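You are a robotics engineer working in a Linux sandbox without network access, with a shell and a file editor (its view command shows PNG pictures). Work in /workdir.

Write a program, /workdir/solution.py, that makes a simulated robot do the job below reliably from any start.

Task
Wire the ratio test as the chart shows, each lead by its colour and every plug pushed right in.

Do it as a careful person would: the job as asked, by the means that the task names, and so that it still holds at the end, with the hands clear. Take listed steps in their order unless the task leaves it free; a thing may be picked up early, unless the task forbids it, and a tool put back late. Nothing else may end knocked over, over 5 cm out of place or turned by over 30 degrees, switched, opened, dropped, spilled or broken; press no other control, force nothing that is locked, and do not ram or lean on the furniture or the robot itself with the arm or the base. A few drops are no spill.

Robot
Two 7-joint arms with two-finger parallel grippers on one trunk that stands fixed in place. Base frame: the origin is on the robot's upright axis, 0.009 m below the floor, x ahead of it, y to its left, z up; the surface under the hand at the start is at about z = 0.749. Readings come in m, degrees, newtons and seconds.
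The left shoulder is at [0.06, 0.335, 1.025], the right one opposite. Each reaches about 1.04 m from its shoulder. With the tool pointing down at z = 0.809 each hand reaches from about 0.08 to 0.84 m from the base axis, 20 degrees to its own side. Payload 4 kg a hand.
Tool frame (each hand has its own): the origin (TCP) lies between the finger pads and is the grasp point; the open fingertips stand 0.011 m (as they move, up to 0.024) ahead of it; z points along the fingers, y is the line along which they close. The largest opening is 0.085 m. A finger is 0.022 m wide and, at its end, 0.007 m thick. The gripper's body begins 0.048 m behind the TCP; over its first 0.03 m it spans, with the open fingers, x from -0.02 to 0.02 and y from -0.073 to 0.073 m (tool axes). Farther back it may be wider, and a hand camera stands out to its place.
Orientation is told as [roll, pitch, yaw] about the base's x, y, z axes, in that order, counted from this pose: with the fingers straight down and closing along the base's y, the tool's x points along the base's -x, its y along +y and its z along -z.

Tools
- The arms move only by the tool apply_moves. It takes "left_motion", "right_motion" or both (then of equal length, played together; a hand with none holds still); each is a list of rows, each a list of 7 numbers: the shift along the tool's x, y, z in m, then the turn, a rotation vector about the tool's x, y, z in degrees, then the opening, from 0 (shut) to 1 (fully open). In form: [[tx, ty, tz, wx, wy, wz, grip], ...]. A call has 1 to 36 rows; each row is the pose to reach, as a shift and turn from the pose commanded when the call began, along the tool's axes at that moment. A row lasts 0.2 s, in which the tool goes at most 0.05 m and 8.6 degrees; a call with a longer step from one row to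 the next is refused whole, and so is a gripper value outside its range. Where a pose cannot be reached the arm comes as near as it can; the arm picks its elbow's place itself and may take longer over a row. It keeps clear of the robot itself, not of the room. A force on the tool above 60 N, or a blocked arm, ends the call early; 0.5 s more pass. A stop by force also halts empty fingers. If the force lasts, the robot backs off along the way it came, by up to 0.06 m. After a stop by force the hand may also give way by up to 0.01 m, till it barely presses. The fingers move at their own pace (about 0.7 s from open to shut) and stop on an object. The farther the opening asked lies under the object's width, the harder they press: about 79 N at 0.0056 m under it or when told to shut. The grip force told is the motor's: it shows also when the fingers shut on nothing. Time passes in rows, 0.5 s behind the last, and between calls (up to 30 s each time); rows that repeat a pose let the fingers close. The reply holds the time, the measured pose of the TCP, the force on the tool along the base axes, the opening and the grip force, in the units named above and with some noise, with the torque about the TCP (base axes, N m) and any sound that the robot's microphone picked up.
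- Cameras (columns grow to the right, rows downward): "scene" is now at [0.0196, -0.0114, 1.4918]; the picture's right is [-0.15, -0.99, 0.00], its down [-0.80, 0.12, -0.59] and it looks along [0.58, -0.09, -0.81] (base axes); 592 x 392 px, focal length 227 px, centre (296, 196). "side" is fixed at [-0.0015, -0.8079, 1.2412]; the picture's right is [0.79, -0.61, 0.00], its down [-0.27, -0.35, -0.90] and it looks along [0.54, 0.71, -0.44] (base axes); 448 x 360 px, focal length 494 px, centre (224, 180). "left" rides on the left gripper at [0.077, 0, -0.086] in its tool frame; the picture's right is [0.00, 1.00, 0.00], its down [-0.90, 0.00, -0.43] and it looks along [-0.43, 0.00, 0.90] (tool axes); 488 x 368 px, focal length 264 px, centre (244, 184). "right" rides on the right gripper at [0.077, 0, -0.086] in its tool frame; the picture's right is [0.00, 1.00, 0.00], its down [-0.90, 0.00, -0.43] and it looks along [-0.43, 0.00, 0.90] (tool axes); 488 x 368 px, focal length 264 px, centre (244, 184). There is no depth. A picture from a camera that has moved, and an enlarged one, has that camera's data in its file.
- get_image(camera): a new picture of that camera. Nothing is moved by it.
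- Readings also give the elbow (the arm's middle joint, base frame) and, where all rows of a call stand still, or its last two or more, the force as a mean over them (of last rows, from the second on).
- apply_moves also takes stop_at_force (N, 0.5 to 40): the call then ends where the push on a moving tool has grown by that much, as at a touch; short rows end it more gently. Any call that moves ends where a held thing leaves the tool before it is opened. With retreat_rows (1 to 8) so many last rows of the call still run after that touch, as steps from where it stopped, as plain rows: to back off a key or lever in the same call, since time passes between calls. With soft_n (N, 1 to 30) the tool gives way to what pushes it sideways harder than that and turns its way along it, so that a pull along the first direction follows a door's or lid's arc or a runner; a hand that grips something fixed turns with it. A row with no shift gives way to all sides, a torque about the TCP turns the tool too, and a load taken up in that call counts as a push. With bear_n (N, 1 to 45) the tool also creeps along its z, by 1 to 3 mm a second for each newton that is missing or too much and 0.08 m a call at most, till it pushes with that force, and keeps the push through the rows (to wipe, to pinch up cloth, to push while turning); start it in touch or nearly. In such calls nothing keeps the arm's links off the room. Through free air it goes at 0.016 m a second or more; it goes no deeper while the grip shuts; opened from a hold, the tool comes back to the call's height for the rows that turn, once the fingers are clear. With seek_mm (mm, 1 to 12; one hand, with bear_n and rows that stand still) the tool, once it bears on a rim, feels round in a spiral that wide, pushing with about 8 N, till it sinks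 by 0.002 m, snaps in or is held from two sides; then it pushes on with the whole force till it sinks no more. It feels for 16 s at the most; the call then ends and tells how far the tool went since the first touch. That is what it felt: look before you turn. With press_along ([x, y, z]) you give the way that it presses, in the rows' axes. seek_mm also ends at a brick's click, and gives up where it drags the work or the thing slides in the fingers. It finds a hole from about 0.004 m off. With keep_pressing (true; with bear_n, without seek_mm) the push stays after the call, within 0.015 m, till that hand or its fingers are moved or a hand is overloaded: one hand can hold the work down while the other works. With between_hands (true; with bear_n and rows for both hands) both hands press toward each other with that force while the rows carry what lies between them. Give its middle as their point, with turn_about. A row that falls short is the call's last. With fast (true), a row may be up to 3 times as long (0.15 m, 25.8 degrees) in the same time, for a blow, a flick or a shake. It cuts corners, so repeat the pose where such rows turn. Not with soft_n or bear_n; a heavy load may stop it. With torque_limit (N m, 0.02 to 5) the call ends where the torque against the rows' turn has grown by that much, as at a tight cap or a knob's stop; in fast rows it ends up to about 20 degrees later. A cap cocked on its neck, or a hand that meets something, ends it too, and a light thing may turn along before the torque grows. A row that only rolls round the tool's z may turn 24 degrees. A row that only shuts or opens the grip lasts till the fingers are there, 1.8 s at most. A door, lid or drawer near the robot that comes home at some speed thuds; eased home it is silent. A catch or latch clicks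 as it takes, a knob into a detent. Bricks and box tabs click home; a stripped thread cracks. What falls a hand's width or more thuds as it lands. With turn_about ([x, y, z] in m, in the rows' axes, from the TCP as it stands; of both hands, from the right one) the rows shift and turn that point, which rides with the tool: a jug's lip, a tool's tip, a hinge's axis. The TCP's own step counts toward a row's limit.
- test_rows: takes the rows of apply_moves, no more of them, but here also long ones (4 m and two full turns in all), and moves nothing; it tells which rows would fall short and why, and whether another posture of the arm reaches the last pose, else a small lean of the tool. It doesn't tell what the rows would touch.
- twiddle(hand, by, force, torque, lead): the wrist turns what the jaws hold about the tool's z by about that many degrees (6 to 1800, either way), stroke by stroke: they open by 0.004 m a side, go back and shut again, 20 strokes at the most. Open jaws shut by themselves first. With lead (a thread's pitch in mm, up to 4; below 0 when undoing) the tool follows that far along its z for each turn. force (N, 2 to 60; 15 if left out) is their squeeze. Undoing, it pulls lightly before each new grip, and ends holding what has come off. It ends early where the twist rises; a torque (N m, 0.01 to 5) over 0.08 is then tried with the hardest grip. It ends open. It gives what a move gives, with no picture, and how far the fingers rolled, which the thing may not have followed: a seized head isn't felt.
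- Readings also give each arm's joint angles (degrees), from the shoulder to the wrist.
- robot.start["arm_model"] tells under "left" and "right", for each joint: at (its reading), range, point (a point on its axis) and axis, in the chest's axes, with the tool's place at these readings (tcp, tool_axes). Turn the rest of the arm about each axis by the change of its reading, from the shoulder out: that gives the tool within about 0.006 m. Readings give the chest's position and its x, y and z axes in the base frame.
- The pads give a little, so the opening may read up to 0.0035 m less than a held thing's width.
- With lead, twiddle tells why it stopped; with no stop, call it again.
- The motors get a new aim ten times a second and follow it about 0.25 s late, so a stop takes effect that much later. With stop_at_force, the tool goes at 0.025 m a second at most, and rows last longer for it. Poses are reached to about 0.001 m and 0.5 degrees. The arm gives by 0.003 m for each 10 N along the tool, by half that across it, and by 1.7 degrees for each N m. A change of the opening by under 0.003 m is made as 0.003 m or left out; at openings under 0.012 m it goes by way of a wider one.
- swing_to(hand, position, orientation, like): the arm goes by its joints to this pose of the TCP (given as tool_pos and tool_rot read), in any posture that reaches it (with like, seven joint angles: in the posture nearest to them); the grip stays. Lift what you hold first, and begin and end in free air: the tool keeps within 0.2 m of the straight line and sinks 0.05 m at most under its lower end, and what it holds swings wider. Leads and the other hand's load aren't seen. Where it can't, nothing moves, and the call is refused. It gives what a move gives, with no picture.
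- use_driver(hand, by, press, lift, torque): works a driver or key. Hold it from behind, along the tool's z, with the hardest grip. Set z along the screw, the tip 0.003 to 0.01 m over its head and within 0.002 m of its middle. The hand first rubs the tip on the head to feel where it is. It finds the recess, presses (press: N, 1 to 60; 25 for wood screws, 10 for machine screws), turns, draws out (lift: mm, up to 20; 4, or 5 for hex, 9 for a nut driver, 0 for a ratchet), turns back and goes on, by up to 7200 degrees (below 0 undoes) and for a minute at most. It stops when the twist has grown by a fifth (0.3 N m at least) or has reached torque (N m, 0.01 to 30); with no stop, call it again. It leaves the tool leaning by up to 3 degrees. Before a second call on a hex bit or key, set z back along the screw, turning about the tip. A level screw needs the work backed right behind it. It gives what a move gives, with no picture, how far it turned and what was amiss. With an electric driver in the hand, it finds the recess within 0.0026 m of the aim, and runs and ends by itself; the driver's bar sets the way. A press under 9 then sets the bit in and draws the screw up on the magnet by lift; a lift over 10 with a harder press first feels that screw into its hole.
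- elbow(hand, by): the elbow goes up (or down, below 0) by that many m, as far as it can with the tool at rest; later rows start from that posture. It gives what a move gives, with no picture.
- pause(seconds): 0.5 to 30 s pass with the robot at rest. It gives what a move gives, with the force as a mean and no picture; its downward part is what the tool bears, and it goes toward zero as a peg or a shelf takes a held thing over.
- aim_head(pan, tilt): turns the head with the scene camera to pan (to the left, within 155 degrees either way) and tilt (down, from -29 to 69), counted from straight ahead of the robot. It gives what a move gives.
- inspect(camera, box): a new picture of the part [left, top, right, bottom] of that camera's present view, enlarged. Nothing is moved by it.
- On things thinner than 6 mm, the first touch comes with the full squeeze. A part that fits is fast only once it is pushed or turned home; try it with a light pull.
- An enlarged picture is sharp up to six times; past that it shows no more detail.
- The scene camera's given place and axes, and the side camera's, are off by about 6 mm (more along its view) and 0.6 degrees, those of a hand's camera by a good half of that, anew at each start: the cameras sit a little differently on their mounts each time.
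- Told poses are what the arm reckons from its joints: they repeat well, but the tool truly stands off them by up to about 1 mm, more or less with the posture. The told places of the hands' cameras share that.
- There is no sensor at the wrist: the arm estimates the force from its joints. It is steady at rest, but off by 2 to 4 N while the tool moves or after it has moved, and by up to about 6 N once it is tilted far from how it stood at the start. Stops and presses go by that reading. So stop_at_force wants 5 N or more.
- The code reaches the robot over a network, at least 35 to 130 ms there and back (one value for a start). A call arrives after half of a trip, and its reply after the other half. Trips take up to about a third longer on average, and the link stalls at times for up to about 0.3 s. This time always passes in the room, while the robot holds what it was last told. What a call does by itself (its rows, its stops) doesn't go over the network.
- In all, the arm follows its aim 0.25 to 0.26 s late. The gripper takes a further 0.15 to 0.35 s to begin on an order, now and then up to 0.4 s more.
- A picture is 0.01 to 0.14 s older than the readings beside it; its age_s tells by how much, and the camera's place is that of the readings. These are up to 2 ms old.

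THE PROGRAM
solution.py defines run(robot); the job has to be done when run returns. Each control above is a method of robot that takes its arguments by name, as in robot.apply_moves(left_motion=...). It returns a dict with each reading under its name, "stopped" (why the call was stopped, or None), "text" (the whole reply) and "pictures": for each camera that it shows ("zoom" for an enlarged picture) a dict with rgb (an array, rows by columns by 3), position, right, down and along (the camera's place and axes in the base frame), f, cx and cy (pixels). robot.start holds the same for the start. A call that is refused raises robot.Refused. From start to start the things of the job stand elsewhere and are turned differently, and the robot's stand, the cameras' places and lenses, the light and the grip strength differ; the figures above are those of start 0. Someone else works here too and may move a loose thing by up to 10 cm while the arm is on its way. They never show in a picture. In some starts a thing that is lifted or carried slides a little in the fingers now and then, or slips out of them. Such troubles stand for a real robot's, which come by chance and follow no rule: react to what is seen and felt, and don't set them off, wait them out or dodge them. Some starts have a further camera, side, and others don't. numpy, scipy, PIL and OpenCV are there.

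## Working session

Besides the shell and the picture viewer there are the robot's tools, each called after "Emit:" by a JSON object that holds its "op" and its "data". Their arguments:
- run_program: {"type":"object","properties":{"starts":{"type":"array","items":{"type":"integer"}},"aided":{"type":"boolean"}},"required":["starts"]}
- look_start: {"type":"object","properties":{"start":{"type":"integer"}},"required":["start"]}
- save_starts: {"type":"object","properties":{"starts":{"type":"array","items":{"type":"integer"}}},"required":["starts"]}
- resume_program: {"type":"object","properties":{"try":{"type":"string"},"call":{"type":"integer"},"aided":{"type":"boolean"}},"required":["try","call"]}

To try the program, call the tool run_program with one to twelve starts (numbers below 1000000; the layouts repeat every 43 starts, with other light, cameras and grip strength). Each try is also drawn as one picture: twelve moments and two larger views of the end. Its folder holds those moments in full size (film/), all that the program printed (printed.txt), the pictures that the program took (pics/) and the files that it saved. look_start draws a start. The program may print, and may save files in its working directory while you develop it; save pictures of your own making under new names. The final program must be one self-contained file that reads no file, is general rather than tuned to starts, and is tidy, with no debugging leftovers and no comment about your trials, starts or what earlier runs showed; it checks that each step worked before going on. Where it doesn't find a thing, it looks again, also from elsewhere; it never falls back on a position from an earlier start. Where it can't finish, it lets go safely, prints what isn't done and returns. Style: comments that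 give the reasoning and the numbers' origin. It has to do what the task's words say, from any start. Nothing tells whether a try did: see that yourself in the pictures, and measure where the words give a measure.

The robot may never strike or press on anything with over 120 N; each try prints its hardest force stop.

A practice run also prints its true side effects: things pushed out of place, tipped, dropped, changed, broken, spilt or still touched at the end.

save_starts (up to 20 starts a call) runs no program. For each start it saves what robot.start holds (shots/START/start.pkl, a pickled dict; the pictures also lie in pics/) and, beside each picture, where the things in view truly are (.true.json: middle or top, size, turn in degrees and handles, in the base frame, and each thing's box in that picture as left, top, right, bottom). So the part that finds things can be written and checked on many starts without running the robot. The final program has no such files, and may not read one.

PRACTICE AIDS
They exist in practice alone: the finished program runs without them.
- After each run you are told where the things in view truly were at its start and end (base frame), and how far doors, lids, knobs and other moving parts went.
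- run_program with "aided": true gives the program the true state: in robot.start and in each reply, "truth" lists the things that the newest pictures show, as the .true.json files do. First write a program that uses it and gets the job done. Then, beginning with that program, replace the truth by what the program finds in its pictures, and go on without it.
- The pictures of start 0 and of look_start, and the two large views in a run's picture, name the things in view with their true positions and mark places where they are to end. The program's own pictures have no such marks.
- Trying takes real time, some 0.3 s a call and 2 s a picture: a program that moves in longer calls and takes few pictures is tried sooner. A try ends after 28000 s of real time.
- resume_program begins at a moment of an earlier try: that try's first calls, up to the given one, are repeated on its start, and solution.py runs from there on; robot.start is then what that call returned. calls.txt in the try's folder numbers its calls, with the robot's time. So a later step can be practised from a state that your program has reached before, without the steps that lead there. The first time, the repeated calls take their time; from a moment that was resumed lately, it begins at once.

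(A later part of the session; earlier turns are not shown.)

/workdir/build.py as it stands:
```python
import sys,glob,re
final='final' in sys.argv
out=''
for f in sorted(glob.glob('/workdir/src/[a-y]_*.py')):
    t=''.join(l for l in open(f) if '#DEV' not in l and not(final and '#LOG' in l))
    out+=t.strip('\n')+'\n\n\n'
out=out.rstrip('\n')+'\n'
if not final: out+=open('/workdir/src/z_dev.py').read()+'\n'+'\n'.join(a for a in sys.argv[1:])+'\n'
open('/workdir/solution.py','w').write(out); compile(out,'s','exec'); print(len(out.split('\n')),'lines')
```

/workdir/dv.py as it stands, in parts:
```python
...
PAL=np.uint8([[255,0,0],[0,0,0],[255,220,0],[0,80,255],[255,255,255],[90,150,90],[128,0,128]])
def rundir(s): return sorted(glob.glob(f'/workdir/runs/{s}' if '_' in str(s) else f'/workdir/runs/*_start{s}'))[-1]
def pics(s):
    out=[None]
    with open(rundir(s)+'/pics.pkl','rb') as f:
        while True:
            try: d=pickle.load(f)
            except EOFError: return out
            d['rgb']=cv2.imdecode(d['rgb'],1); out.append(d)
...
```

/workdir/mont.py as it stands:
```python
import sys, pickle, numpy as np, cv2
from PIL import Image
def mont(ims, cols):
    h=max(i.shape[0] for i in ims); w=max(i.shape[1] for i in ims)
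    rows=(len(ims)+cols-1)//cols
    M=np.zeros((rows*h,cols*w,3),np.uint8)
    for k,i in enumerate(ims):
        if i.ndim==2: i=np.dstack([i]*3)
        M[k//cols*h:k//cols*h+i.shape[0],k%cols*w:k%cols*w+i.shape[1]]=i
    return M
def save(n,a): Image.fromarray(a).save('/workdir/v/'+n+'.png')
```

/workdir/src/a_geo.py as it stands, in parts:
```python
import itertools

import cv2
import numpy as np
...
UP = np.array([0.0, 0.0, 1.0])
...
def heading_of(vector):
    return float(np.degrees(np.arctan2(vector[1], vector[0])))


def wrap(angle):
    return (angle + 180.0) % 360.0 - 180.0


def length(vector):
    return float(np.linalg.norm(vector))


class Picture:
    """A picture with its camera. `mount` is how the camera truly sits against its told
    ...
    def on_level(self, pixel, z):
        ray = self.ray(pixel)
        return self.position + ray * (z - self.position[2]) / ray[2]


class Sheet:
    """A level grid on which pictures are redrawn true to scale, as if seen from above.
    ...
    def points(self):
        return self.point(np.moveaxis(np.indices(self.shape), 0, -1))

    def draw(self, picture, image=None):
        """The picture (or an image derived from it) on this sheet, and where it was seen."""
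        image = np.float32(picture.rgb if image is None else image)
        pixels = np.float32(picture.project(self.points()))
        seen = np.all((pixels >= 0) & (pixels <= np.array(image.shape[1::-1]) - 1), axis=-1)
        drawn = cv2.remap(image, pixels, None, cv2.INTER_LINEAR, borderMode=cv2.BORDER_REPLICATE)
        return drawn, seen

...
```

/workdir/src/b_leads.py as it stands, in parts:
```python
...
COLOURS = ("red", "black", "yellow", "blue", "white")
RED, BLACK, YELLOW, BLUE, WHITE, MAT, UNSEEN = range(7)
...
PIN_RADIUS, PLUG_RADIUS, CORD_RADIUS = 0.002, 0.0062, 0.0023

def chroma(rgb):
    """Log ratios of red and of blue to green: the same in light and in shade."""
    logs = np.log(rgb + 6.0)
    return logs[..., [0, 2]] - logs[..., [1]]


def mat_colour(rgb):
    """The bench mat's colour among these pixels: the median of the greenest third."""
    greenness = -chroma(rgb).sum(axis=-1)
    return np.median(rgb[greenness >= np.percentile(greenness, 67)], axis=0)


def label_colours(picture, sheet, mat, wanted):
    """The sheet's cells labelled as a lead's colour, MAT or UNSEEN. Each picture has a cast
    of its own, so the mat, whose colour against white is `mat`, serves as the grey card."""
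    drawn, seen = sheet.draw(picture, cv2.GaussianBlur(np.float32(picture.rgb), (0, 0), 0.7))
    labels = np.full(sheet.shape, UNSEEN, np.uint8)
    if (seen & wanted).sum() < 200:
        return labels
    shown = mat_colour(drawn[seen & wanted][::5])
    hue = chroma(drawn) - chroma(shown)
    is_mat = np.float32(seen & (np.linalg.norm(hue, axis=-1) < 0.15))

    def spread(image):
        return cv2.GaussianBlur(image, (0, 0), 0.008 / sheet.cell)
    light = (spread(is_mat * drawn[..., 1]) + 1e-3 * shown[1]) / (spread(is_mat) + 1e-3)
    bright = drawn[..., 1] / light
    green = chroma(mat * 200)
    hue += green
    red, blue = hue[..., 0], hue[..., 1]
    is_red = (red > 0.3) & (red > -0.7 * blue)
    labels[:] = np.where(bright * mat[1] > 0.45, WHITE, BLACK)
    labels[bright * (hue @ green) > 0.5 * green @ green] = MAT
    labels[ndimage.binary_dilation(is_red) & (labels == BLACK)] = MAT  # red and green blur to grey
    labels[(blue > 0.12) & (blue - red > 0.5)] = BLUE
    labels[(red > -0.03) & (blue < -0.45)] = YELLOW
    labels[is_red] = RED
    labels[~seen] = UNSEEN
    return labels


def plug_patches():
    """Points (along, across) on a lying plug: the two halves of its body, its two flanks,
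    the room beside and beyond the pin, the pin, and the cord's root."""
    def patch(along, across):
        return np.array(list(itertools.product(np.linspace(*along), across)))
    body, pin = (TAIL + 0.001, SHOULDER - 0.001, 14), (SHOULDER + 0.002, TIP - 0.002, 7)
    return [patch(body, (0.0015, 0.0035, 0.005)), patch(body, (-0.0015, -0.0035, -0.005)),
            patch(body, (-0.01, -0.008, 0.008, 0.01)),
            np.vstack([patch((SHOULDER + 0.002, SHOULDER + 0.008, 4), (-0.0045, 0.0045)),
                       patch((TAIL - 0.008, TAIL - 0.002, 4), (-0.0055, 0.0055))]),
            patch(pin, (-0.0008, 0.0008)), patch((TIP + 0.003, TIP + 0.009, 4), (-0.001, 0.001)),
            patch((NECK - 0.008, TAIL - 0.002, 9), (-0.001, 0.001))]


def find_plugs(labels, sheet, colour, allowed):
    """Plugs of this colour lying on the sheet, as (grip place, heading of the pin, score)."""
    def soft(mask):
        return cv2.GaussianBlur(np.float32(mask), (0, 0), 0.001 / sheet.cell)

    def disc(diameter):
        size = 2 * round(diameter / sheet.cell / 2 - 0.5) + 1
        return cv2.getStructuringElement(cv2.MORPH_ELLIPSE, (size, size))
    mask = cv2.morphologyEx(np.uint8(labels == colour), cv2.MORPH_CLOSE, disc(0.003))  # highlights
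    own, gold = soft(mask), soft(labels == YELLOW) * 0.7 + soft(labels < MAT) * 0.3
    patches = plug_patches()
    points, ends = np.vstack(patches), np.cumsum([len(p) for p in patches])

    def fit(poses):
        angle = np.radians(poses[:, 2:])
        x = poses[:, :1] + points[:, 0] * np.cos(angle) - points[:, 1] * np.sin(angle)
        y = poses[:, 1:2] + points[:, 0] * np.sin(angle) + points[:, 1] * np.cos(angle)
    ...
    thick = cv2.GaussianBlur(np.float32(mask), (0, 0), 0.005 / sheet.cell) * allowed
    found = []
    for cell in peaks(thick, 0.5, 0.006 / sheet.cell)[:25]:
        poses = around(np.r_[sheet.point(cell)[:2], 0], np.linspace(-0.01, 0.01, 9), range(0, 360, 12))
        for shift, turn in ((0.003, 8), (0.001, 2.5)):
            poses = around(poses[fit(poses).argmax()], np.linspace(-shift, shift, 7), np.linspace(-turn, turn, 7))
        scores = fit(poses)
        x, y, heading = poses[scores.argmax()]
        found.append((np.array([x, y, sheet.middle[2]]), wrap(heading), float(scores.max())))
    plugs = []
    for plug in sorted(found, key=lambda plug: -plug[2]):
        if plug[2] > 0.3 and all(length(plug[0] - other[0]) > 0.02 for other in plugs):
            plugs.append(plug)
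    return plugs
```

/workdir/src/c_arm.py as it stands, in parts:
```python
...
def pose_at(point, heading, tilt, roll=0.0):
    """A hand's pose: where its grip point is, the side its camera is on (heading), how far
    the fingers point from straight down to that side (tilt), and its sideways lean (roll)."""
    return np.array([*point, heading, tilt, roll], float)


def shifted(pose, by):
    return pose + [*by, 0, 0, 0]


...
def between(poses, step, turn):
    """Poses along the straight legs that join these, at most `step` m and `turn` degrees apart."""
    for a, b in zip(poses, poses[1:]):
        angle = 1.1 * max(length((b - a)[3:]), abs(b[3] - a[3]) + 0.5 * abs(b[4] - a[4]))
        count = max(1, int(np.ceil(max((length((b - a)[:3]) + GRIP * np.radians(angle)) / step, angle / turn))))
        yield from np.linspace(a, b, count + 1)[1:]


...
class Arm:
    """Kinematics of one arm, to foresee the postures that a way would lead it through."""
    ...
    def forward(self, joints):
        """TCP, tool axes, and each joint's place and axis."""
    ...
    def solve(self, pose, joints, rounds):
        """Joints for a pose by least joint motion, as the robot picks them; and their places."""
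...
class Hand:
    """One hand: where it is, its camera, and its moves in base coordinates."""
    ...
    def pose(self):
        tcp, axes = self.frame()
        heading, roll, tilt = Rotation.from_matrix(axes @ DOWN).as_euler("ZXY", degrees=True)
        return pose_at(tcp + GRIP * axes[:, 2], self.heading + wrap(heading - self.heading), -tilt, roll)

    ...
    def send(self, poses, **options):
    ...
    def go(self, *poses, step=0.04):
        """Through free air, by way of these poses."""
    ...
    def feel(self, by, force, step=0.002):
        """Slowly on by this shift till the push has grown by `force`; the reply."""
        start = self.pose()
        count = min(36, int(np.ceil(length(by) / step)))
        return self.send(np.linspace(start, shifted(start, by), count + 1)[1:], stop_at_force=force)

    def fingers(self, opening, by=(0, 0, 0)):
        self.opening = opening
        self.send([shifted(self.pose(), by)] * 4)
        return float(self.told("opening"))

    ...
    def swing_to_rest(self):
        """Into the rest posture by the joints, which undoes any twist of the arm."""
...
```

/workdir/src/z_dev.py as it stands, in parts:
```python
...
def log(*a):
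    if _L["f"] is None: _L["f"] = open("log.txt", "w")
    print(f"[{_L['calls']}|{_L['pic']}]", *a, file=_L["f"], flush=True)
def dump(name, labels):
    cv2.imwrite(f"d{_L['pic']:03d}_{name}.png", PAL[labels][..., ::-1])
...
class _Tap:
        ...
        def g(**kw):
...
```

Emit:
{"op": "run_program", "data": {"starts": [5,1,2], "aided": true}}

```text
start 5: the program ran to its end; ended at 446 s after 246 calls; force stops 0; side effects: none; picture: runs/012_start5/film.png
truly, at the start (base frame, m): red lead middle [0.398, -0.112, 0.745]; red plug middle [0.416, 0.113, 0.748], turned -3.0 degrees; red plug middle [0.385, -0.337, 0.748], turned -5.0 degrees; black lead middle [0.334, -0.034, 0.744]; black plug middle [0.346, 0.165, 0.748], turned -47.0 degrees; black plug middle [0.303, -0.232, 0.748], turned -38.0 degrees; yellow lead middle [0.456, -0.125, 0.744]; yellow plug middle [0.454, 0.121, 0.748], turned -174.0 degrees; yellow plug middle [0.451, -0.364, 0.748], turned -11.0 degrees; blue lead middle [0.388, -0.015, 0.745]; blue plug middle [0.418, 0.207, 0.748], turned -12.0 degrees; blue plug middle [0.368, -0.239, 0.748], turned 174.0 degrees; white lead middle [0.484, -0.034, 0.744]; white plug middle [0.505, 0.172, 0.748], turned -6.0 degrees; white plug middle [0.462, -0.241, 0.748], turned -6.0 degrees; transformer under test middle [0.556, -0.363, 0.793], turned -91.0 degrees
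truly, at the end (base frame, m): red lead middle [0.659, 0.127, 0.805]; red plug middle [0.61, 0.196, 0.839], turned 40.0 degrees; red plug middle [0.529, 0.12, 0.748], turned -118.0 degrees; black lead middle [0.581, 0.134, 0.839]; black plug middle [0.608, 0.155, 0.833], turned 17.0 degrees; black plug middle [0.583, 0.003, 0.824], turned 169.0 degrees; yellow lead middle [0.515, 0.047, 0.749]; yellow plug middle [0.436, 0.199, 0.748], turned -97.0 degrees; yellow plug middle [0.46, -0.17, 0.747], turned -25.0 degrees; blue lead middle [0.536, -0.255, 0.889]; blue plug middle [0.579, -0.239, 0.824], turned -51.0 degrees; blue plug middle [0.526, -0.38, 0.839], turned -62.0 degrees; white lead middle [0.567, -0.07, 0.822]; white plug middle [0.518, 0.093, 0.747], turned -171.0 degrees; white plug middle [0.591, -0.199, 0.823], turned 174.0 degrees; rating plate middle [0.626, 0.649, 0.759], turned -95.0 degrees
blocked white
blocked yellow
red 0 stopped in row 9 (right hand): the arm was blocked; the commanded pose is now the measured one
red 0 the left hand didn't get where it should
blue 9 stopped in row 9 (left hand): the arm was blocked; the commanded pose is now the measured one
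{6: 4, 7: 3, 1: 1, 3: 1}

start 1: the program ran to its end; ended at 357 s after 194 calls; force stops 0; side effects: ww blue lead b is still touched; picture: runs/012_start1/film.png
truly, at the start (base frame, m): red lead middle [0.403, -0.061, 0.74]; red plug middle [0.48, 0.152, 0.741], turned -115.0 degrees; red plug middle [0.334, -0.277, 0.74], turned -18.0 degrees; black lead middle [0.445, 0.115, 0.737]; black plug middle [0.539, 0.322, 0.74], turned 156.0 degrees; black plug middle [0.355, -0.094, 0.74], turned -24.0 degrees; yellow lead middle [0.511, -0.127, 0.74]; yellow plug middle [0.474, 0.097, 0.74], turned 7.0 degrees; yellow plug middle [0.464, -0.347, 0.74], turned 143.0 degrees; blue lead middle [0.436, 0.05, 0.74]; blue plug middle [0.48, 0.263, 0.74], turned -23.0 degrees; blue plug middle [0.432, -0.17, 0.74], turned -164.0 degrees; white lead middle [0.506, -0.037, 0.737]; white plug middle [0.547, 0.166, 0.74], turned -12.0 degrees; white plug middle [0.459, -0.238, 0.74], turned 166.0 degrees; burden box middle [0.603, -0.159, 0.768], turned -90.0 degrees
truly, at the end (base frame, m): red lead middle [0.635, 0.158, 0.936]; red plug middle [0.631, 0.26, 0.826], turned -72.0 degrees; red plug middle [0.608, 0.104, 0.816], turned -136.0 degrees; black lead middle [0.49, 0.055, 0.745]; black plug middle [0.531, 0.269, 0.74], turned -8.0 degrees; black plug middle [0.356, -0.096, 0.74], turned 118.0 degrees; yellow lead middle [0.604, -0.152, 0.846]; yellow plug middle [0.583, 0.004, 0.816], turned -59.0 degrees; yellow plug middle [0.589, -0.289, 0.825], turned -148.0 degrees; blue lead middle [0.505, -0.056, 0.814]; blue plug middle [0.495, 0.146, 0.741], turned -11.0 degrees; blue plug middle [0.461, -0.22, 0.873], turned 170.0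 degrees; white lead middle [0.587, -0.012, 0.838]; white plug middle [0.538, 0.152, 0.746], turned 1.0 degrees; white plug middle [0.577, -0.139, 0.816], turned 135.0 degrees; burden box middle [0.603, -0.159, 0.768], turned -90.0 degrees
blocked white
yellow 8 the right hand didn't get where it should
 heading)
    ~~~~~~~~~~~~^^^^^^^^^^^^^^^^^^^^^^^^^^^^^^^^^^^^^^^^^^^^^^^^
  File "solution.py", line 901, in plug_in
    hand.go(*self.way_to_socket(hand.pose(), number, heading), step=0.025)
    ~~~~~~~^^^^^^^^^^^^^^^^^^^^^^^^^^^^^^^^^^^^^^^^^^^^^^^^^^^^^^^^^^^^^^^
  File "solution.py", line 380, in go
    reply = self.send(way[first:first + 36])
  File "solution.py", line 371, in send
    reply = self.notice(self.robot.apply_moves(**{f"{self.side}_motion": rows}, **options))
                        ~~~~~~~~~~~~~~~~~~~~~~^^^^^^^^^^^^^^^^^^^^^^^^^^^^^^^^^^^^^^^^^^^^
  File "solution.py", line 1003, in g
    rep = f(**kw); _L["calls"] += 1
           ~~~~~~~~~~~~^^
Refused: row 1 steps farther than a row can; nothing moved

start 2: the program ran to its end; ended at 387 s after 198 calls; force stops 0; side effects: none; picture: runs/012_start2/film.png
truly, at the start (base frame, m): red lead middle [0.484, -0.11, 0.745]; red plug middle [0.482, 0.111, 0.747], turned -172.0 degrees; red plug middle [0.4, -0.31, 0.747], turned 138.0 degrees; black lead middle [0.402, -0.07, 0.743]; black plug middle [0.446, 0.145, 0.747], turned -178.0 degrees; black plug middle [0.324, -0.277, 0.747], turned -16.0 degrees; yellow lead middle [0.496, -0.11, 0.743]; yellow plug middle [0.529, 0.115, 0.747], turned -149.0 degrees; yellow plug middle [0.423, -0.339, 0.747], turned -18.0 degrees; blue lead middle [0.435, -0.097, 0.743]; blue plug middle [0.467, 0.119, 0.747], turned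 -14.0 degrees; blue plug middle [0.357, -0.294, 0.747], turned -39.0 degrees; white lead middle [0.536, -0.136, 0.743]; white plug middle [0.588, 0.042, 0.747], turned -151.0 degrees; white plug middle [0.53, -0.324, 0.747], turned 30.0 degrees; burden box middle [0.635, -0.275, 0.774], turned -105.0 degrees
truly, at the end (base frame, m): red lead middle [0.735, 0.042, 0.902]; red plug middle [0.701, 0.147, 0.83], turned 15.0 degrees; red plug middle [0.653, 0.002, 0.82], turned 137.0 degrees; black lead middle [0.729, 0.003, 0.911]; black plug middle [0.712, 0.108, 0.83], turned 15.0 degrees; black plug middle [0.645, -0.037, 0.821], turned 137.0 degrees; yellow lead middle [0.541, -0.158, 0.743]; yellow plug middle [0.528, 0.069, 0.747], turned -145.0 degrees; yellow plug middle [0.445, -0.35, 0.746], turned -68.0 degrees; blue lead middle [0.497, -0.287, 0.745]; blue plug middle [0.477, -0.067, 0.746], turned -168.0 degrees; blue plug middle [0.406, -0.465, 0.746], turned -70.0 degrees; white lead middle [0.628, -0.134, 0.82]; white plug middle [0.584, 0.028, 0.747], turned -149.0 degrees; white plug middle [0.616, -0.249, 0.821], turned 152.0 degrees; transformer under test middle [0.589, -0.413, 0.791], turned -102.0 degrees
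white 6 the plug isn't where it lay
blocked white
yellow 8 the right hand didn't get where it should
blocked yellow
blue 9 the right hand didn't get where it should
blue 9 the right hand didn't get where it should
blocked blue
{6: 4, 0: 0, 2: 0, 1: 1, 3: 1}
```

```bash
cd /workdir && cat > sm.sh <<'E'
#!/bin/bash
# compact per-plug summary
for s in "$@"; do d=$(ls -d runs/*_start$s | tail -1); echo "== $d"
grep -E "plan|touch|held|sunk|home|TROUBLE|near|NOTE" $d/log.txt | sed -E 's/^\[([0-9]+)\|([0-9]+)\] +plan/\n\1|\2/; s/^\[[0-9|]+\] +//; s/(held \[[^]]*\]).*/\1/; s/held //; s/ +/ /g; s/\[ /[/g; s/ \]/]/g' | tr '\n' '~' | sed 's/~~/\n/g; s/~/ /g' | cut -c1-${W:-330}; echo; done
E
chmod +x sm.sh; ./sm.sh 5 1 2; for s in 5 1 2; do grep -B1 "TROUBLE.*\(hand\)" runs/012_start$s/log.txt | grep " mv" | cut -c1-200; done
```

```text
== runs/012_start5
 46|23 right [0.462 -0.235 0.748 85. -15. 0.] -28 11.88 near [1.1 -0.3 0.] -1.0 0.82 touch -0.0 [-3.8 1.7 -1.2] [-0.8 3.6 -1.6] sunk 0 5.0 [-0.1 0.3] home 16 11.2 False home 26 12.7 False home 38 18.1 True
78|38 right [0.415 0.106 0.748 -93.333 -15. 0.] 19 1.08 near [0.6 0.3 0.] 0.8 0.81 touch 3.5 [-5. 2.1 -0.2] [-0.4 4.9 -0.9] sunk 0 5.0 [0. 1.4] home 16 11.4 False home 26 11.6 False home 38 11.7 False [-2. 5.2 -10.6] [-1.9 5.1 -11.8] sunk 1 4.4 [-0.5 0.2] home 16 6.0 False home 26 10.6 False home 38 11.9 False TROUBLE stopped in
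117|47 left [0.45 -0.067 0.748 51.667 -15. 0.] 34 1.8 near [0.2 0.3 0.] 1.7 0.69 touch 0.3 TROUBLE the left hand didn't get where it should
135|56 left [0.479 0.24 0.748 13.667 -15. 0.] -28 16.35 near [2.7 1.4 0.] -0.7 0.72 touch 0.3 [-1.6 0.7 -0.8] [1.4 2.8 -1.] sunk 0 5.1 [-0. -0.3] home 16 10.9 False home 26 12.9 False home 38 17.3 True
160|63 left [0.496 0.087 0.748 -93.333 -15. 0.] -37 13.32 near [0.1 -0.8 0.] -3.7 0.79 touch 5.2 [-4.7 3.3 4.9] [1.1 6.9 4.6] sunk 0 4.6 [0.9 -0.2] home 16 10.1 False home 26 11.0 False home 38 12.6 False TROUBLE stopped in row 9 (left hand): the arm was blocked; the commanded pose is now the measured one
192|74 right [0.342 0.16 0.748 222.167 -15. 0.] -2 0.98 near [-0.1 0.5 0.] 0.5 0.83 touch 0.2 [-2.5 2. -1.2] [-0.7 3.1 -1.7] sunk 0 5.2 [0.1 -0.] home 16 10.8 False home 26 11.9 False home 38 17.7 True
219|81 left [0.4 0.018 0.748 49. -15. 0.] 11 1.28 near [1.4 0.2 0.] 0.8 0.78 touch -0.0 [-2.5 1. -1.1] [1.3 2.9 -1.3] sunk 0 4.7 [-0.3 -0.1] home 16 11.2 False home 26 12.1 False home 38 17.2 True 

== runs/012_start1
 46|23 right [0.46 -0.231 0.741 77.333 -15. 0.] -24 11.97 near [0.5 -0.8 0.] -0.8 0.78 touch -0.3 [-1.5 0.9 -2.7] [-0.3 2. -3.3] sunk 0 6.7 [-0.3 0.1] home 16 11.8 False home 26 17.2 True
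74|34 right [0.471 -0.338 0.741 53.333 -15. -8.] -27 13.05 near [-1.4 -3.8 0.] -0.8 0.83 touch -0.4 TROUBLE the right hand didn't get where it should
89|39 right [0.474 0.089 0.741 -89.333 -15. 0.] -38 1.1 near [-0.6 3. 0.] -0.8 0.85 touch 2.1 [-4. 1.5 -0.8] [-1.1 4.1 -2.] sunk 0 5.8 [-0.1 0.3] home 16 11.9 False home 26 17.0 True
112|46 right [0.489 -0.292 0.741 72. -15. -12.] -39 12.0 near [-0.3 -4.2 0.] 0.0 0.88 touch -0.8 [-1.2 3.8 -3.] [0.8 5.5 -3.8] sunk 0 6.0 [-0. -0.1] home 16 11.6 False home 26 24.2 True
137|53 left [0.478 0.147 0.741 -114.667 -15. 0.] -49 1.27 near [0.2 -0.8 0.] 0.0 0.79 touch 2.9 [-4.4 1.8 -0.6] [-1.3 3.9 -1.] sunk 0 10.1 [-0.2 -0.1] home 16 16.9 True
160|60 left [0.433 0.044 0.741 36. -15. 0.] 22 1.89 near [-1.9 -1.5 0.] 1.7 0.85 touch 4.8 [-1. 0.7 5.7] [3.7 2.6 5.6] sunk 0 5.3 [0.2 -0.1] home 16 12.4 False home 26 17.2 True
186|67 right [0.429 -0.163 0.741 106.167 -15. 0.] -39 13.53 near [0.6 -0.1 0.] 0.2 0.79 touch -0.2 

== runs/012_start2
 42|19 right [0.528 -0.319 0.748 120.833 -15. -12.] -51 1.51 TROUBLE the plug isn't where it lay
49|22 right [0.527 -0.319 0.748 120.833 -15. -12.] -51 1.51 near [0.3 -0.1 0.] -0.8 0.85 touch -0.8 [-1.8 4. -1.3] [-1.1 4.9 -2.1] sunk 0 11.1 [0.2 -0.2] home 16 16.5 True
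72|29 right [0.425 -0.33 0.748 72.833 -15. 0.] -48 13.46 near [0.1 -1.4 0.] -0.8 0.85 touch -0.5 TROUBLE the right hand didn't get where it should
87|34 left [0.483 0.106 0.748 -79.5 -15. 0.] 16 0.55 near [1.2 1.4 0.] 0.0 0.78 touch 5.7 [-5.9 2.3 0.2] [0.8 6.3 0.5] sunk 0 10.3 [-0.1 0.2] home 16 16.3 True
107|39 left [0.527 -0.1 0.748 60. -15. 0.] 25 1.48 near [0.9 0.5 0.] 0.0 0.71 touch 2.6 [-2. 1.2 0.4] [4.1 4.1 0.8] sunk 0 11.1 [0.1 0.] home 16 16.6 True
130|44 right [0.361 -0.288 0.748 52.5 -15. 0.] -48 14.45 near [-0. -0.3 0.] -0.8 0.75 touch -0.4 TROUBLE the right hand didn't get where it should
143|47 right [0.402 -0.353 0.748 22.167 -15. 0.] 12 13.64 near [1.1 -0.4 0.] -0.8 0.7 touch -0.5 TROUBLE the right hand didn't get where it should
157|52 left [0.445 0.137 0.748 -89.333 -15. 0.] 16 0.31 near [1.2 1. 0.] 0.8 0.73 touch -0.4 [-1.4 1. -1.5] [1. 2.4 -1.9] sunk 0 7.5 [-0.4 -0.] home 16 16.4 True
177|57 left [0.491 -0.107 0.748 39.5 -15. 0.] 25 1.48 near [-4.5 -0.6 0.] -1.7 0.36 touch 4.3 [-1. 0.4 -2.9] [2.3 2.3 -2.2] sunk 0 10.3 [0. -0.] home 16 16.5 True 

[110|43]   mv r 9 [ 0.613  0.199  0.877 17.68  84.416  0.419] err [ -3.9  -3.1 -33.5   0.1  -2.5  -0.8] F [-3.8  0.5 -4.1] 0.012 [  57   68   -5   94  135   72 -163] stopped in row 9 (right hand): the
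[124|48]   mv l 25 [ 0.61   0.195  0.87  33.575 75.     0.   ] err [-0.8  0.9 34.7  0.3  4.1 -1.2] F [-14.   -5.2  47.4] 0.012 [  53   54    7  111   93   72 -167]   213.8
[181|66]   mv l 9 [  0.528  -0.382   0.879 -36.716  76.82   -0.73 ] err [ -4.4   3.7 -34.9  -0.3  -2.5   0.8] F [-1.5 -1.9  4.4] 0.012 [ 71  66   5  80 -43 -45  20] stopped in row 9 (left hand): the a
[81|35]   mv r 29 [  0.588  -0.288   0.862 -26.686  75.      0.   ] err [-111.9    9.9   16.4   32.2  -36.2   -3.2] F [ 0.  -1.3 -2.8] 0.0124 [  3  16 -11 145 -28 -22  24]   143.3
[79|30]   mv r 34 [  0.569  -0.388   0.868 -48.29   75.      0.   ] err [-106.9   76.    16.3   50.6  -37.6   -0.3] F [-0.4  0.9  0.6] 0.0124 [-43  21 -56 145 -52 -26  52]   149.6
[137|45]   mv r 31 [  0.56   -0.428   0.868 -48.29   75.      0.   ] err [-138.5  115.     9.6   49.7  -45.     0.1] F [-0.9  1.2  0.3] 0.0116 [-15   8 -20 145 -53  -5  51]   262.4
[150|48]   mv r 24 [ 0.56  -0.428  0.868 11.71  75.     0.   ] err [-129.5    8.3   21.7    3.3  -31.2    0.2] F [-1.7  0.8 -0.4] 0.0116 [-97  42 -77 145 -42 -12  95]   295.1
```

```bash
cd /workdir && cat > nv.py <<'E'
from dv import *
from c_arm import *
# nv.py start:pic ... : top view of near pictures beside their labels
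ims=[]
for a in sys.argv[2:]:
    s,sel=a.split(':'); P=pics(s)
    for i in eval('['+sel+']'):
        im=P[i]['rgb'][20:300,104:384].copy(); cv2.putText(im,f'{s}:{i}',(5,22),0,0.7,(255,255,0),2); ims.append(im)
        ims.append(cv2.resize(cv2.imread(glob.glob(rundir(s)+f'/d{i:03d}_*.png')[0])[...,::-1],(140,140),interpolation=cv2.INTER_AREA))
        ims[-2:]=[np.hstack([cv2.resize(ims[-2],(200,200),interpolation=cv2.INTER_AREA),cv2.resize(ims[-1],(200,200))])]
save('a',mont(ims,int(sys.argv[1])))
E
python3 nv.py 3 5:39,64 1:40,54,61 2:20,23,35,40,58,30,48
```

```text
(no output)
```

View /workdir/v/a.png

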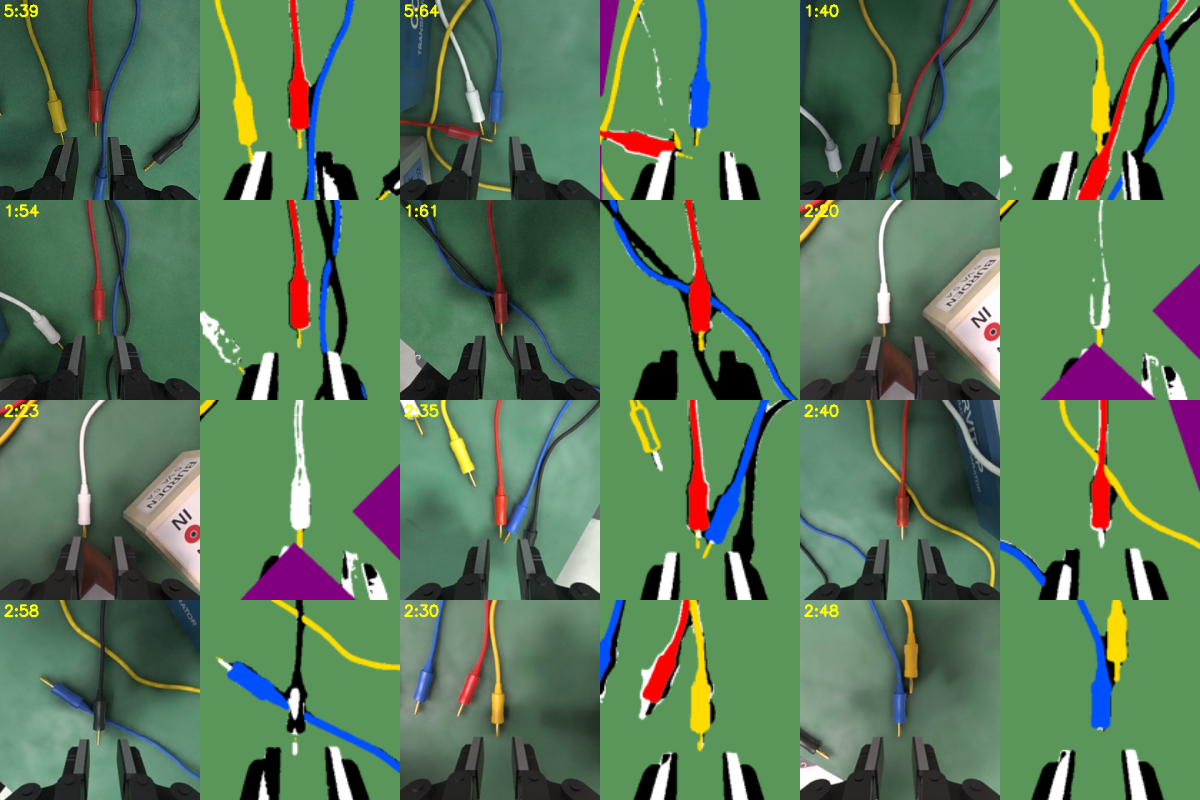

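```bash
cd /workdir && cat > t3.py <<'E'
from dv import *
from d_bench import *
import json
rows=[]
def add(d,truth,tag):
    pic=Picture(d,np.zeros(6))
    for t in truth or []:
        if not t['name'].endswith(' plug') or t['centre'][2]>0.765: continue
        c=COLOURS.index(t['name'].split()[0])
        sh=Sheet(t['centre'],0,0.07,0.07,0.001); dr,seen=sh.draw(pic)
        if seen.all(): rows.append((c,tag,dr))
for r in ['012_start5','012_start1','012_start2']:
    P=pics(r)
    for i,p in enumerate(P):
        if p and p['camera']!='scene' and p['f']<1000 and i>16: add(p,p['truth'],r[-1]+p['camera'][0])
print(len(rows))
ims=[]
for c in range(5):
    R=[r for r in rows if r[0]==c]; R=R[::max(1,len(R)//16)][:16]
    ims+= [np.uint8(r[2]) for r in R]+[np.zeros((71,71,3),np.uint8)]*(16-len(R))
save('a',mont(ims,16))
P=pics('012_start2')
for i,pts in ((20,[(244,165),(215,165),(244,110)]),(35,[(193,100),(170,100),(246,180),(271,185),(225,180)]),(58,[(244,180),(238,180),(220,200)])):
    print(i,[P[i]['rgb'][v-1:v+2,u-1:u+2].mean((0,1)).round().astype(int).tolist() for u,v in pts])
P=pics('012_start5')
for i,pts in ((64,[(210,170),(190,170),(240,165)]),):
    print(i,[P[i]['rgb'][v-1:v+2,u-1:u+2].mean((0,1)).round().astype(int).tolist() for u,v in pts])
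E
python3 t3.py
```

```text
53
20 [[91, 119, 97], [249, 241, 243], [118, 153, 127]]
35 [[254, 255, 130], [105, 155, 128], [254, 143, 125], [79, 133, 242], [107, 156, 128]]
58 [[57, 60, 60], [41, 46, 46], [131, 166, 146]]
64 [[225, 235, 229], [67, 105, 84], [66, 105, 172]]
```

View /workdir/v/a.png

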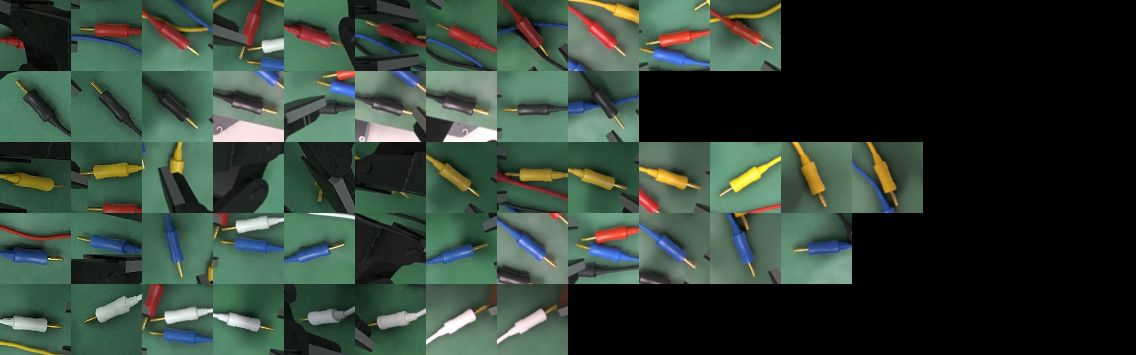

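```bash
cd /workdir && cat > x1.py <<'E'
def _run(robot):
    h=Hand(robot,'left'); h.swing_to_rest(); h.fingers(0.0); out=[]
    for x,y,hd,t in ((0.62,0.36,0,50),(0.56,0.33,-40,50),(0.66,0.38,30,50)):
        p=pose_at([x,y,0.775],hd,t); h.go(shifted(p,0.06*UP),p); h.feel(-0.04*UP,5)
        p0=h.pose(); r0=dict(h.reading); rec=[r0]
        for k in range(3):
            h.send([shifted(h.pose(),-0.007*UP)]*3); rec.append(dict(h.reading))
        out.append([{k:v for k,v in r.items() if k not in('pictures','truth')} for r in rec]); log(rec[-1]['text'][:150])
        h.send([shifted(h.pose(),0.02*k*UP) for k in (1,2,3)]); log('rise',h.pose()-p0)
    pickle.dump(out,open('k.pkl','wb'))
    p=pose_at([0.62,0.335,0.95],0,75); h.go(p)
    r=h.send(list(between([p,shifted(p,[-0.2,0,0])],0.02,8))); log(r['text'][:600], r['stopped'], list(r))
    a=h.pose(); r=h.send([shifted(a,[0.02,0,0.0])]); log('after',h.pose()-a,r['text'][:200])
    a=h.pose(); r=h.send([shifted(a,[0.02,0,0.0])]); log('after',h.pose()-a,r['text'][:200])
    r=robot.test_rows(left_motion=[[0,0,-0.1,0,0,0,0],[0,0,-0.2,0,0,0,0]]); log({k:v for k,v in r.items() if not k.startswith(('left_','right_'))})
    r=robot.test_rows(left_motion=[[0,0,0.1,0,0,0,0]]); log(r['text'])
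E
python3 build.py "$(cat x1.py)"
```

```text
1033 lines
```

Emit:
{"op": "run_program", "data": {"starts": [5], "aided": true}}

```text
start 5: the program ran to its end; ended at 46 s after 26 calls; force stops 0; side effects: none; picture: runs/013_start5/film.png
truly, at the start (base frame, m): red lead middle [0.398, -0.112, 0.745]; red plug middle [0.416, 0.113, 0.748], turned -3.0 degrees; red plug middle [0.385, -0.337, 0.748], turned -5.0 degrees; black lead middle [0.334, -0.034, 0.744]; black plug middle [0.346, 0.165, 0.748], turned -47.0 degrees; black plug middle [0.303, -0.232, 0.748], turned -38.0 degrees; yellow lead middle [0.456, -0.125, 0.744]; yellow plug middle [0.454, 0.121, 0.748], turned -174.0 degrees; yellow plug middle [0.451, -0.364, 0.748], turned -11.0 degrees; blue lead middle [0.388, -0.015, 0.745]; blue plug middle [0.418, 0.207, 0.748], turned -12.0 degrees; blue plug middle [0.368, -0.239, 0.748], turned 174.0 degrees; white lead middle [0.484, -0.034, 0.744]; white plug middle [0.505, 0.172, 0.748], turned -6.0 degrees; white plug middle [0.462, -0.241, 0.748], turned -6.0 degrees; transformer under test middle [0.556, -0.363, 0.793], turned -91.0 degrees
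truly, at the end (base frame, m): red lead middle [0.398, -0.112, 0.745]; red plug middle [0.416, 0.113, 0.748], turned -3.0 degrees; red plug middle [0.385, -0.337, 0.748], turned -5.0 degrees; black lead middle [0.334, -0.034, 0.744]; black plug middle [0.346, 0.165, 0.748], turned -47.0 degrees; black plug middle [0.303, -0.232, 0.748], turned -38.0 degrees; yellow lead middle [0.456, -0.125, 0.744]; yellow plug middle [0.454, 0.121, 0.748], turned -174.0 degrees; yellow plug middle [0.451, -0.364, 0.748], turned -11.0 degrees; blue lead middle [0.388, -0.015, 0.745]; blue plug middle [0.418, 0.207, 0.748], turned -12.0 degrees; blue plug middle [0.368, -0.239, 0.748], turned 174.0 degrees; white lead middle [0.484, -0.034, 0.744]; white plug middle [0.505, 0.172, 0.748], turned -6.0 degrees; white plug middle [0.462, -0.241, 0.748], turned -6.0 degrees; standard transformer middle [0.638, 0.177, 0.793], turned -95.0 degrees
```

```bash
cd /workdir && d=$(ls -d runs/*_start5 | tail -1); sed -n '3,9p' $d/log.txt | cut -c1-200; tail -8 $d/log.txt | cut -c1-900
```

```text
[3|0]   mv l 13 [ 0.62   0.36   0.775  0.    50.     0.   ] err [ 2.3 -0.4  2.1 -0.1  0.1 -0.4] F [-1.5 -1.1  1.4] 0.0 [-23  52 -22 132  -6 -51  22]   12.4
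[4|0]   mv l 20 [ 0.622  0.36   0.737 -0.06  50.102 -0.385] err [-0.7  0.5 15.6  0.1 -0.1 -0. ] F [-0.2 -2.6  6. ] 0.0 [-22  56 -22 131  -5 -54  22] stopped in row 14 (left hand): the force on the too
[5|0]   mv l 3 [ 0.622  0.36   0.746  0.04  50.002 -0.386] err [ 0.  -0.1  7.  -0.   0.6  0.1] F [-5.2 -2.2 16.4] 0.0 [-22  57 -21 131  -4 -56  22]   16.9
[6|0]   mv l 3 [ 0.622  0.36   0.746 -0.009 50.601 -0.254] err [-0.1  0.   7.  -0.   0.5  0.1] F [-9.7 -1.5 28.5] 0.0 [-22  57 -21 131  -4 -57  22]   18.1
[7|0]   mv l 3 [ 0.621  0.36   0.746 -0.033 51.1   -0.188] err [-0.1  0.   6.9  0.1  0.5  0.1] F [-16.4  -1.5  41.3] 0.0 [-22  58 -21 132  -4 -58  22]   19.2
[7|0] time_s: 19.2
left_tool_pos: [0.6061, 0.3601, 0.7647]
left_tool_rot: [-0.8, 74.9, 179.2]
left_ft_force: [-2.2, -3.0, 4.5]
left_ft_torque: [0.28, 0.42, 0.3]
left_opening: 0.0
left_finger_force: 34.5
lef
[25|0] {'stopped': None, 'text': 'left hand would fall short: row 1, 2 (row 1: joint 4 at its end (1 is at the shoulder); short by 0.056 m and 0.0 degrees; no clear posture reaches the last pose from here; it does with the tool turned by [-6.0, 21.0, -20.0] degrees about the base axes)', 'left hand would fall short': 'row 1, 2 (row 1: joint 4 at its end (1 is at the shoulder); short by 0.056 m and 0.0 degrees; no clear posture reaches the last pose from here; it does with the tool turned by [-6.0, 21.0, -20.0] degrees about the base axes)', 'truth': [{'name': 'red lead', 'centre': [0.398, -0.112, 0.745], 'corners': [[0.387, -0.31, 0.748], [0.387, -0.31, 0.748], [0.414, 0.085, 0.748], [0.414, 0.085, 0.748]], 'top_z': 0.748}, {'name': 'red plug', 'centre': [0.416, 0.113, 0.748], 'size': [0.013, 0.013, 0.059], 'yaw': -3.0, 'tilt': 90, 'foot_top_z': [0.741, 0.754]}, {'name': 'red plug', 'cen
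[26|0] every row is in reach
```

```bash
cd /workdir && d=$(ls -d runs/*_start5 | tail -1); grep -E "^\[2[1-4]|rise" $d/log.txt | cut -c1-200; grep -A22 "^\[22|0\] time" $d/log.txt | tail -8 | cut -c1-700 | head -1; python3 - <<'E'
from dv import *
from c_arm import *
s=pickle.load(open('/workdir/shots/5/start.pkl','rb')); arm=Arm(s,'left')
for rec in pickle.load(open(rundir(5)+'/k.pkl','rb')):
    a,b=rec[0],rec[-1]; g=lambda r,k:np.array(r['left_'+k])
    print('dF',(g(b,'ft_force')-g(a,'ft_force')).round(1),'dT',(g(b,'ft_torque')-g(a,'ft_torque')).round(2),'dp',((g(b,'tool_pos')-g(a,'tool_pos'))*1e3).round(1),'dR',(Rotation.from_euler('xyz',g(b,'tool_rot'),degrees=True)*Rotation.from_euler('xyz',g(a,'tool_rot'),degrees=True).inv()).as_rotvec(degrees=True).round(2))
    q=np.radians(g(a,'joint angles')); at,T,pts,ax=arm.forward(q); J=np.hstack([np.cross(ax,at-pts),ax]).T
    tau=J.T@np.r_[g(b,'ft_force')-g(a,'ft_force'),g(b,'ft_torque')-g(a,'ft_torque')]
    dq=np.radians(g(b,'joint angles'))-q-np.linalg.pinv(J)@[0,0,-0.021,0,0,0]
    print('  tau',tau.round(1),'dq',np.degrees(dq).round(2),'K',(tau/dq).round())
E
```

```text
[8|0] rise [0.0015 0.     0.0393 0.     0.     0.    ]
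[14|0] rise [ 0.00160522 -0.00029389  0.03850013 -0.0236192   0.00030116  0.06454506]
[20|0] rise [ 0.00038111  0.0004891   0.03837387  0.00022367 -0.09999989 -0.00026799]
[21|0]   mv l 6 [ 0.62   0.335  0.95   0.    75.     0.   ] err [ 0.4  0.3  0.   0.  -0.1 -0.3] F [-0.5 -2.3  2.8] 0.0 [ -2  40  -1 145   1 -79   0]   43.4
[22|0]   mv l 10 [ 0.42   0.335  0.95   0.    75.     0.   ] err [198.4   0.4   0.4  -0.   -0.1   0.2] F [ 0.5 -2.1  7. ] 0.0 [-14  41 -17 145  -2 -80  12]   44.4
[22|0] time_s: 44.4
[23|0]   mv l 1 [ 0.638  0.335  0.95  -0.028 74.901  0.208] err [ 0.3  0.4 -0.2 -0.   0.1  0. ] F [-1.1 -2.   3.3] 0.0 [-14  41 -17 141  -2 -76  12]   45.2
[23|0] after [ 0.02030887  0.00040104 -0.00016701 -0.00304348  0.10036244  0.02453091] time_s: 45.2
[24|0]   mv l 1 [ 0.659  0.336  0.95  -0.031 75.002  0.233] err [-0.4 -0.9 -0.2  0.  -0.1 -0. ] F [-2.2 -3.   4.5] 0.0 [-14  41 -17 138  -2 -73  12]   45.9
[24|0] after [ 0.01959113 -0.00090104 -0.00023299  0.00304348 -0.10036244 -0.02453091] time_s: 45.9
[23|0]   mv l 1 [ 0.638  0.335  0.95  -0.028 74.901  0.208] err [ 0.3  0.4 -0.2 -0.   0.1  0. ] F [-1.1 -2.   3.3] 0.0 [-14  41 -17 141  -2 -76  12]   45.2
dF [-16.2   1.1  35.3] dT [-0.01 -0.24 -0.05] dp [-0.5 -0.1 -0.5] dR [ 0.32 -1.6  -0.01]
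  tau [ -1.  -14.7  -3.6   0.8   1.5  -5.1   0. ] dq [-0.2  -2.28 -0.37  1.32 -0.   -0.59 -0.36] K [   291.    369.    559.     36. -19406.    491.     -4.]
dF [-11.    3.1  43.6] dT [-0.2  -0.11  0.05] dp [-0.7  0.2 -0.5] dR [-0.47 -1.71 -0.27]
  tau [ -1.7 -11.7 -12.4   1.8   1.6  -7.1  -0.1] dq [-2.15 -1.34 -2.34  1.    1.47  0.41 -0.96] K [  45.  500.  305.  101.   62. -976.    6.]
dF [-15.3  -2.9  33.6] dT [ 0.24 -0.09  0.  ] dp [-0.5 -0.3 -0.4] dR [ 0.54 -1.42  0.29]
  tau [  1.1 -15.2   2.5  -0.3  -0.6  -5.4   0.1] dq [ 0.82 -2.08  0.54  1.05 -0.98 -0.56  0.3 ] K [ 74. 420. 269. -19.  36. 555.  24.]
```

```bash
cd /workdir && python3 - <<'E'
from dv import *
from c_arm import *
s=pickle.load(open('/workdir/shots/5/start.pkl','rb')); arm=Arm(s,'left'); D=[]
def jac(arm,q):
    at,T,pts,ax=arm.forward(np.radians(q)); return np.hstack([np.cross(ax,at-pts),ax]).T
for rec in pickle.load(open(rundir(5)+'/k.pkl','rb')):
    a,b=rec[0],rec[-1]; g=lambda r,k:np.array(r['left_'+k])
    dR=(Rotation.from_euler('xyz',g(b,'tool_rot'),degrees=True)*Rotation.from_euler('xyz',g(a,'tool_rot'),degrees=True).inv()).as_rotvec()
    D.append((jac(arm,g(a,'joint angles')),np.r_[g(b,'ft_force')-g(a,'ft_force'),g(b,'ft_torque')-g(a,'ft_torque')],np.r_[g(b,'tool_pos')-g(a,'tool_pos')+[0,0,0.021],dR]))
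for grp in ([0]*7,[0,0,0,0,1,1,1],[0,0,1,1,2,2,2]):
    f=lambda k: np.concatenate([((J/np.exp(k)[grp])@J.T@W-d)*[1e3,1e3,1e3,200,200,200] for J,W,d in D])
    r=optimize.least_squares(f,np.log([400.]*(max(grp)+1))); print(np.exp(r.x).round(),r.fun.round(1))
K=np.exp(r.x)[grp]
for side,q in (('right',[35,66,-20,116,-73,-95,6]),('right',[57,68,-5,94,135,72,-163]),('left',[53,54,7,111,93,72,-167]),('left',[71,66,5,80,-43,-45,20])):
    J=jac(Arm(s,side),q); C=(J/K)@J.T; print((C[:,2]/C[2,2]).round(2),(C[2,2]*1e3).round(2), np.linalg.solve(C[:3,:3],[0,0,0.034]).round(1))
E
```

```text
[612.] [ 7.8  0.6 -5.4  0.1 -0.7 -0.3  8.4 -3.9 -5.3  1.6 -1.  -0.4  8.5  1.3 -3.8 -1.4 -1.6 -0.5]
[5.01000000e+02 4.22351495e+16] [ 7.3  0.2 -4.5 -0.1  0.  -0.4  7.2 -4.1 -5.1  2.5  0.2 -1.1  8.8 -0.  -2.7 -2.5 -1.3 -0.8]
[4.94000000e+02 5.24000000e+02 1.24645538e+19] [ 7.4  0.4 -4.4 -0.  -0.1 -0.4  7.1 -3.6 -5.4  2.7  0.3 -1.   8.8 -0.2 -2.5 -2.5 -1.3 -0.9]
[ 0.43  0.07  1.    0.84 -1.95 -0.3 ] 0.55 [-142.1  -29.8  124.8]
[ 0.28  0.24  1.    1.25 -1.03 -0.12] 1.29 [-98.1 -90.2  74.8]
[ 0.37  0.06  1.   -1.16 -1.84  0.5 ] 0.55 [-88.6   7.2  93.7]
[ 0.17 -0.27  1.   -1.28 -0.63  0.04] 1.73 [-64.5  97.   57.3]
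```

```bash
cd /workdir && python3 - <<'E'
p='src/b_leads.py'; t=open(p).read()
old=t[t.index("def label_colours("):t.index("def plug_patches")]
new='''def label_colours(picture, sheet, greenness, wanted):
    """The sheet's cells labelled as a lead's colour, MAT or UNSEEN. Light and cast differ from
    picture to picture and from place to place, so each cell is compared with the mat round it.
    `greenness` is how far the mat's chroma lies from grey."""
    drawn, seen = sheet.draw(picture, cv2.GaussianBlur(np.float32(picture.rgb), (0, 0), 0.7))
    seen &= wanted
    labels = np.full(sheet.shape, UNSEEN, np.uint8)
    if seen.sum() < 200:
        return labels

    def spread(image):
        return cv2.GaussianBlur(np.float32(image), (0, 0), 0.007 / sheet.cell)
    logs, usual = np.log(drawn + 6), mat_colour(drawn[seen][::5])
    is_mat = seen & (np.linalg.norm(chroma(drawn) - chroma(usual), axis=-1) < 0.15)
    for _ in range(2):
        mat = (spread(logs * is_mat[..., None]) + 1e-3 * np.log(usual + 6)) / (spread(is_mat)[..., None] + 1e-3)
        red, green, blue = np.moveaxis(logs - mat, -1, 0)
        greyer = (red + blue) / 2 - green
        is_grey, is_red = greyer > 0.65 * greenness, (red - green > 0.7) & (red - blue > 0.55)
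        # Each limit lies about half way between the mat and the palest look of that colour.
        labels[:] = MAT
        labels[(green - greyer < -0.65) | is_grey] = BLACK
        labels[(red > 0.5) & (blue > 0.38) & (green > 0) | is_grey & (green > 0.1)] = WHITE
        labels[ndimage.binary_dilation(is_red, iterations=2)] = MAT  # red and green blur to grey
        labels[(blue - green > 0.35) & (blue - red > 0.3)] = BLUE
        labels[is_red] = RED
        labels[(red - blue > 0.5) & (green - blue > 0.3 * (red - blue))] = YELLOW
        is_mat = ndimage.binary_erosion(seen & (labels == MAT), iterations=2)
    labels[~seen] = UNSEEN
    return labels


def disc(diameter, sheet):
    size = 2 * round(diameter / sheet.cell / 2 - 0.5) + 1
    return cv2.getStructuringElement(cv2.MORPH_ELLIPSE, (size, size))


def heights_of(labels, sheet):
    """How high the things on the mat stand: what is thin is a cord, what is thick a plug."""
    heights = np.zeros(sheet.shape, np.float32)
    for colour, (width, radius) in itertools.product(range(MAT), ((0.003, CORD_RADIUS), (0.009, PLUG_RADIUS))):
        mask = cv2.morphologyEx(np.uint8(labels == colour), cv2.MORPH_OPEN, disc(width, sheet))
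        heights = np.maximum(heights, np.float32(2 * radius) * mask)
    return heights


'''
t=t.replace(old,new)
t=t.replace('''
    def disc(diameter):
        size = 2 * round(diameter / sheet.cell / 2 - 0.5) + 1
        return cv2.getStructuringElement(cv2.MORPH_ELLIPSE, (size, size))
''','').replace("disc(0.003))","disc(0.003, sheet))")
t=t.replace('''as (grip place, heading of the pin, score)."""''','''the surest first."""''')
old=t[t.index("        found.append((np.array([x, y"):]
t=t.replace(old,'''        found.append(Piece(colour, np.array([x, y, sheet.middle[2]]), wrap(heading), float(scores.max()), True))
    plugs = []
    for plug in sorted(found, key=lambda plug: -plug.score):
        if plug.score > 0.35 and all(length(plug.place - other.place) > 0.02 for other in plugs):
            plugs.append(plug)
    return plugs
''')
t=t.replace('''def chroma(rgb)''','''class Piece(NamedTuple):
    """A plug or a stretch of cord that lies somewhere. A plug heads where its pin points."""
    colour: int
    place: np.ndarray
    heading: float
    score: float
    is_plug: bool


def chroma(rgb)''',1)
open(p,'w').write(t)
p='src/a_geo.py'; t=open(p).read(); t=t.replace("import itertools\n","import itertools\nfrom typing import NamedTuple\n"); open(p,'w').write(t)
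E
cat > t4.py <<'E'
from dv import *
from d_bench import *
ims=[]
for a in sys.argv[2:]:
    s,sel=a.split(':'); P=pics(s)
    for i in eval('['+sel+']'):
        pic=Picture(P[i],np.zeros(6)); sh=Sheet(pic.on_level([244,165],0.748),heading_of(-pic.axes[:,1]),0.1,0.1,0.0005)
        ims.append(PAL[label_colours(pic,sh,0.45,True)])
save('a',mont(ims,int(sys.argv[1])))
E
python3 t4.py 6 012_start5:39,64 1:40,54,61 2:20,23,35,40,58,30,48
```

```text
(no output)
```

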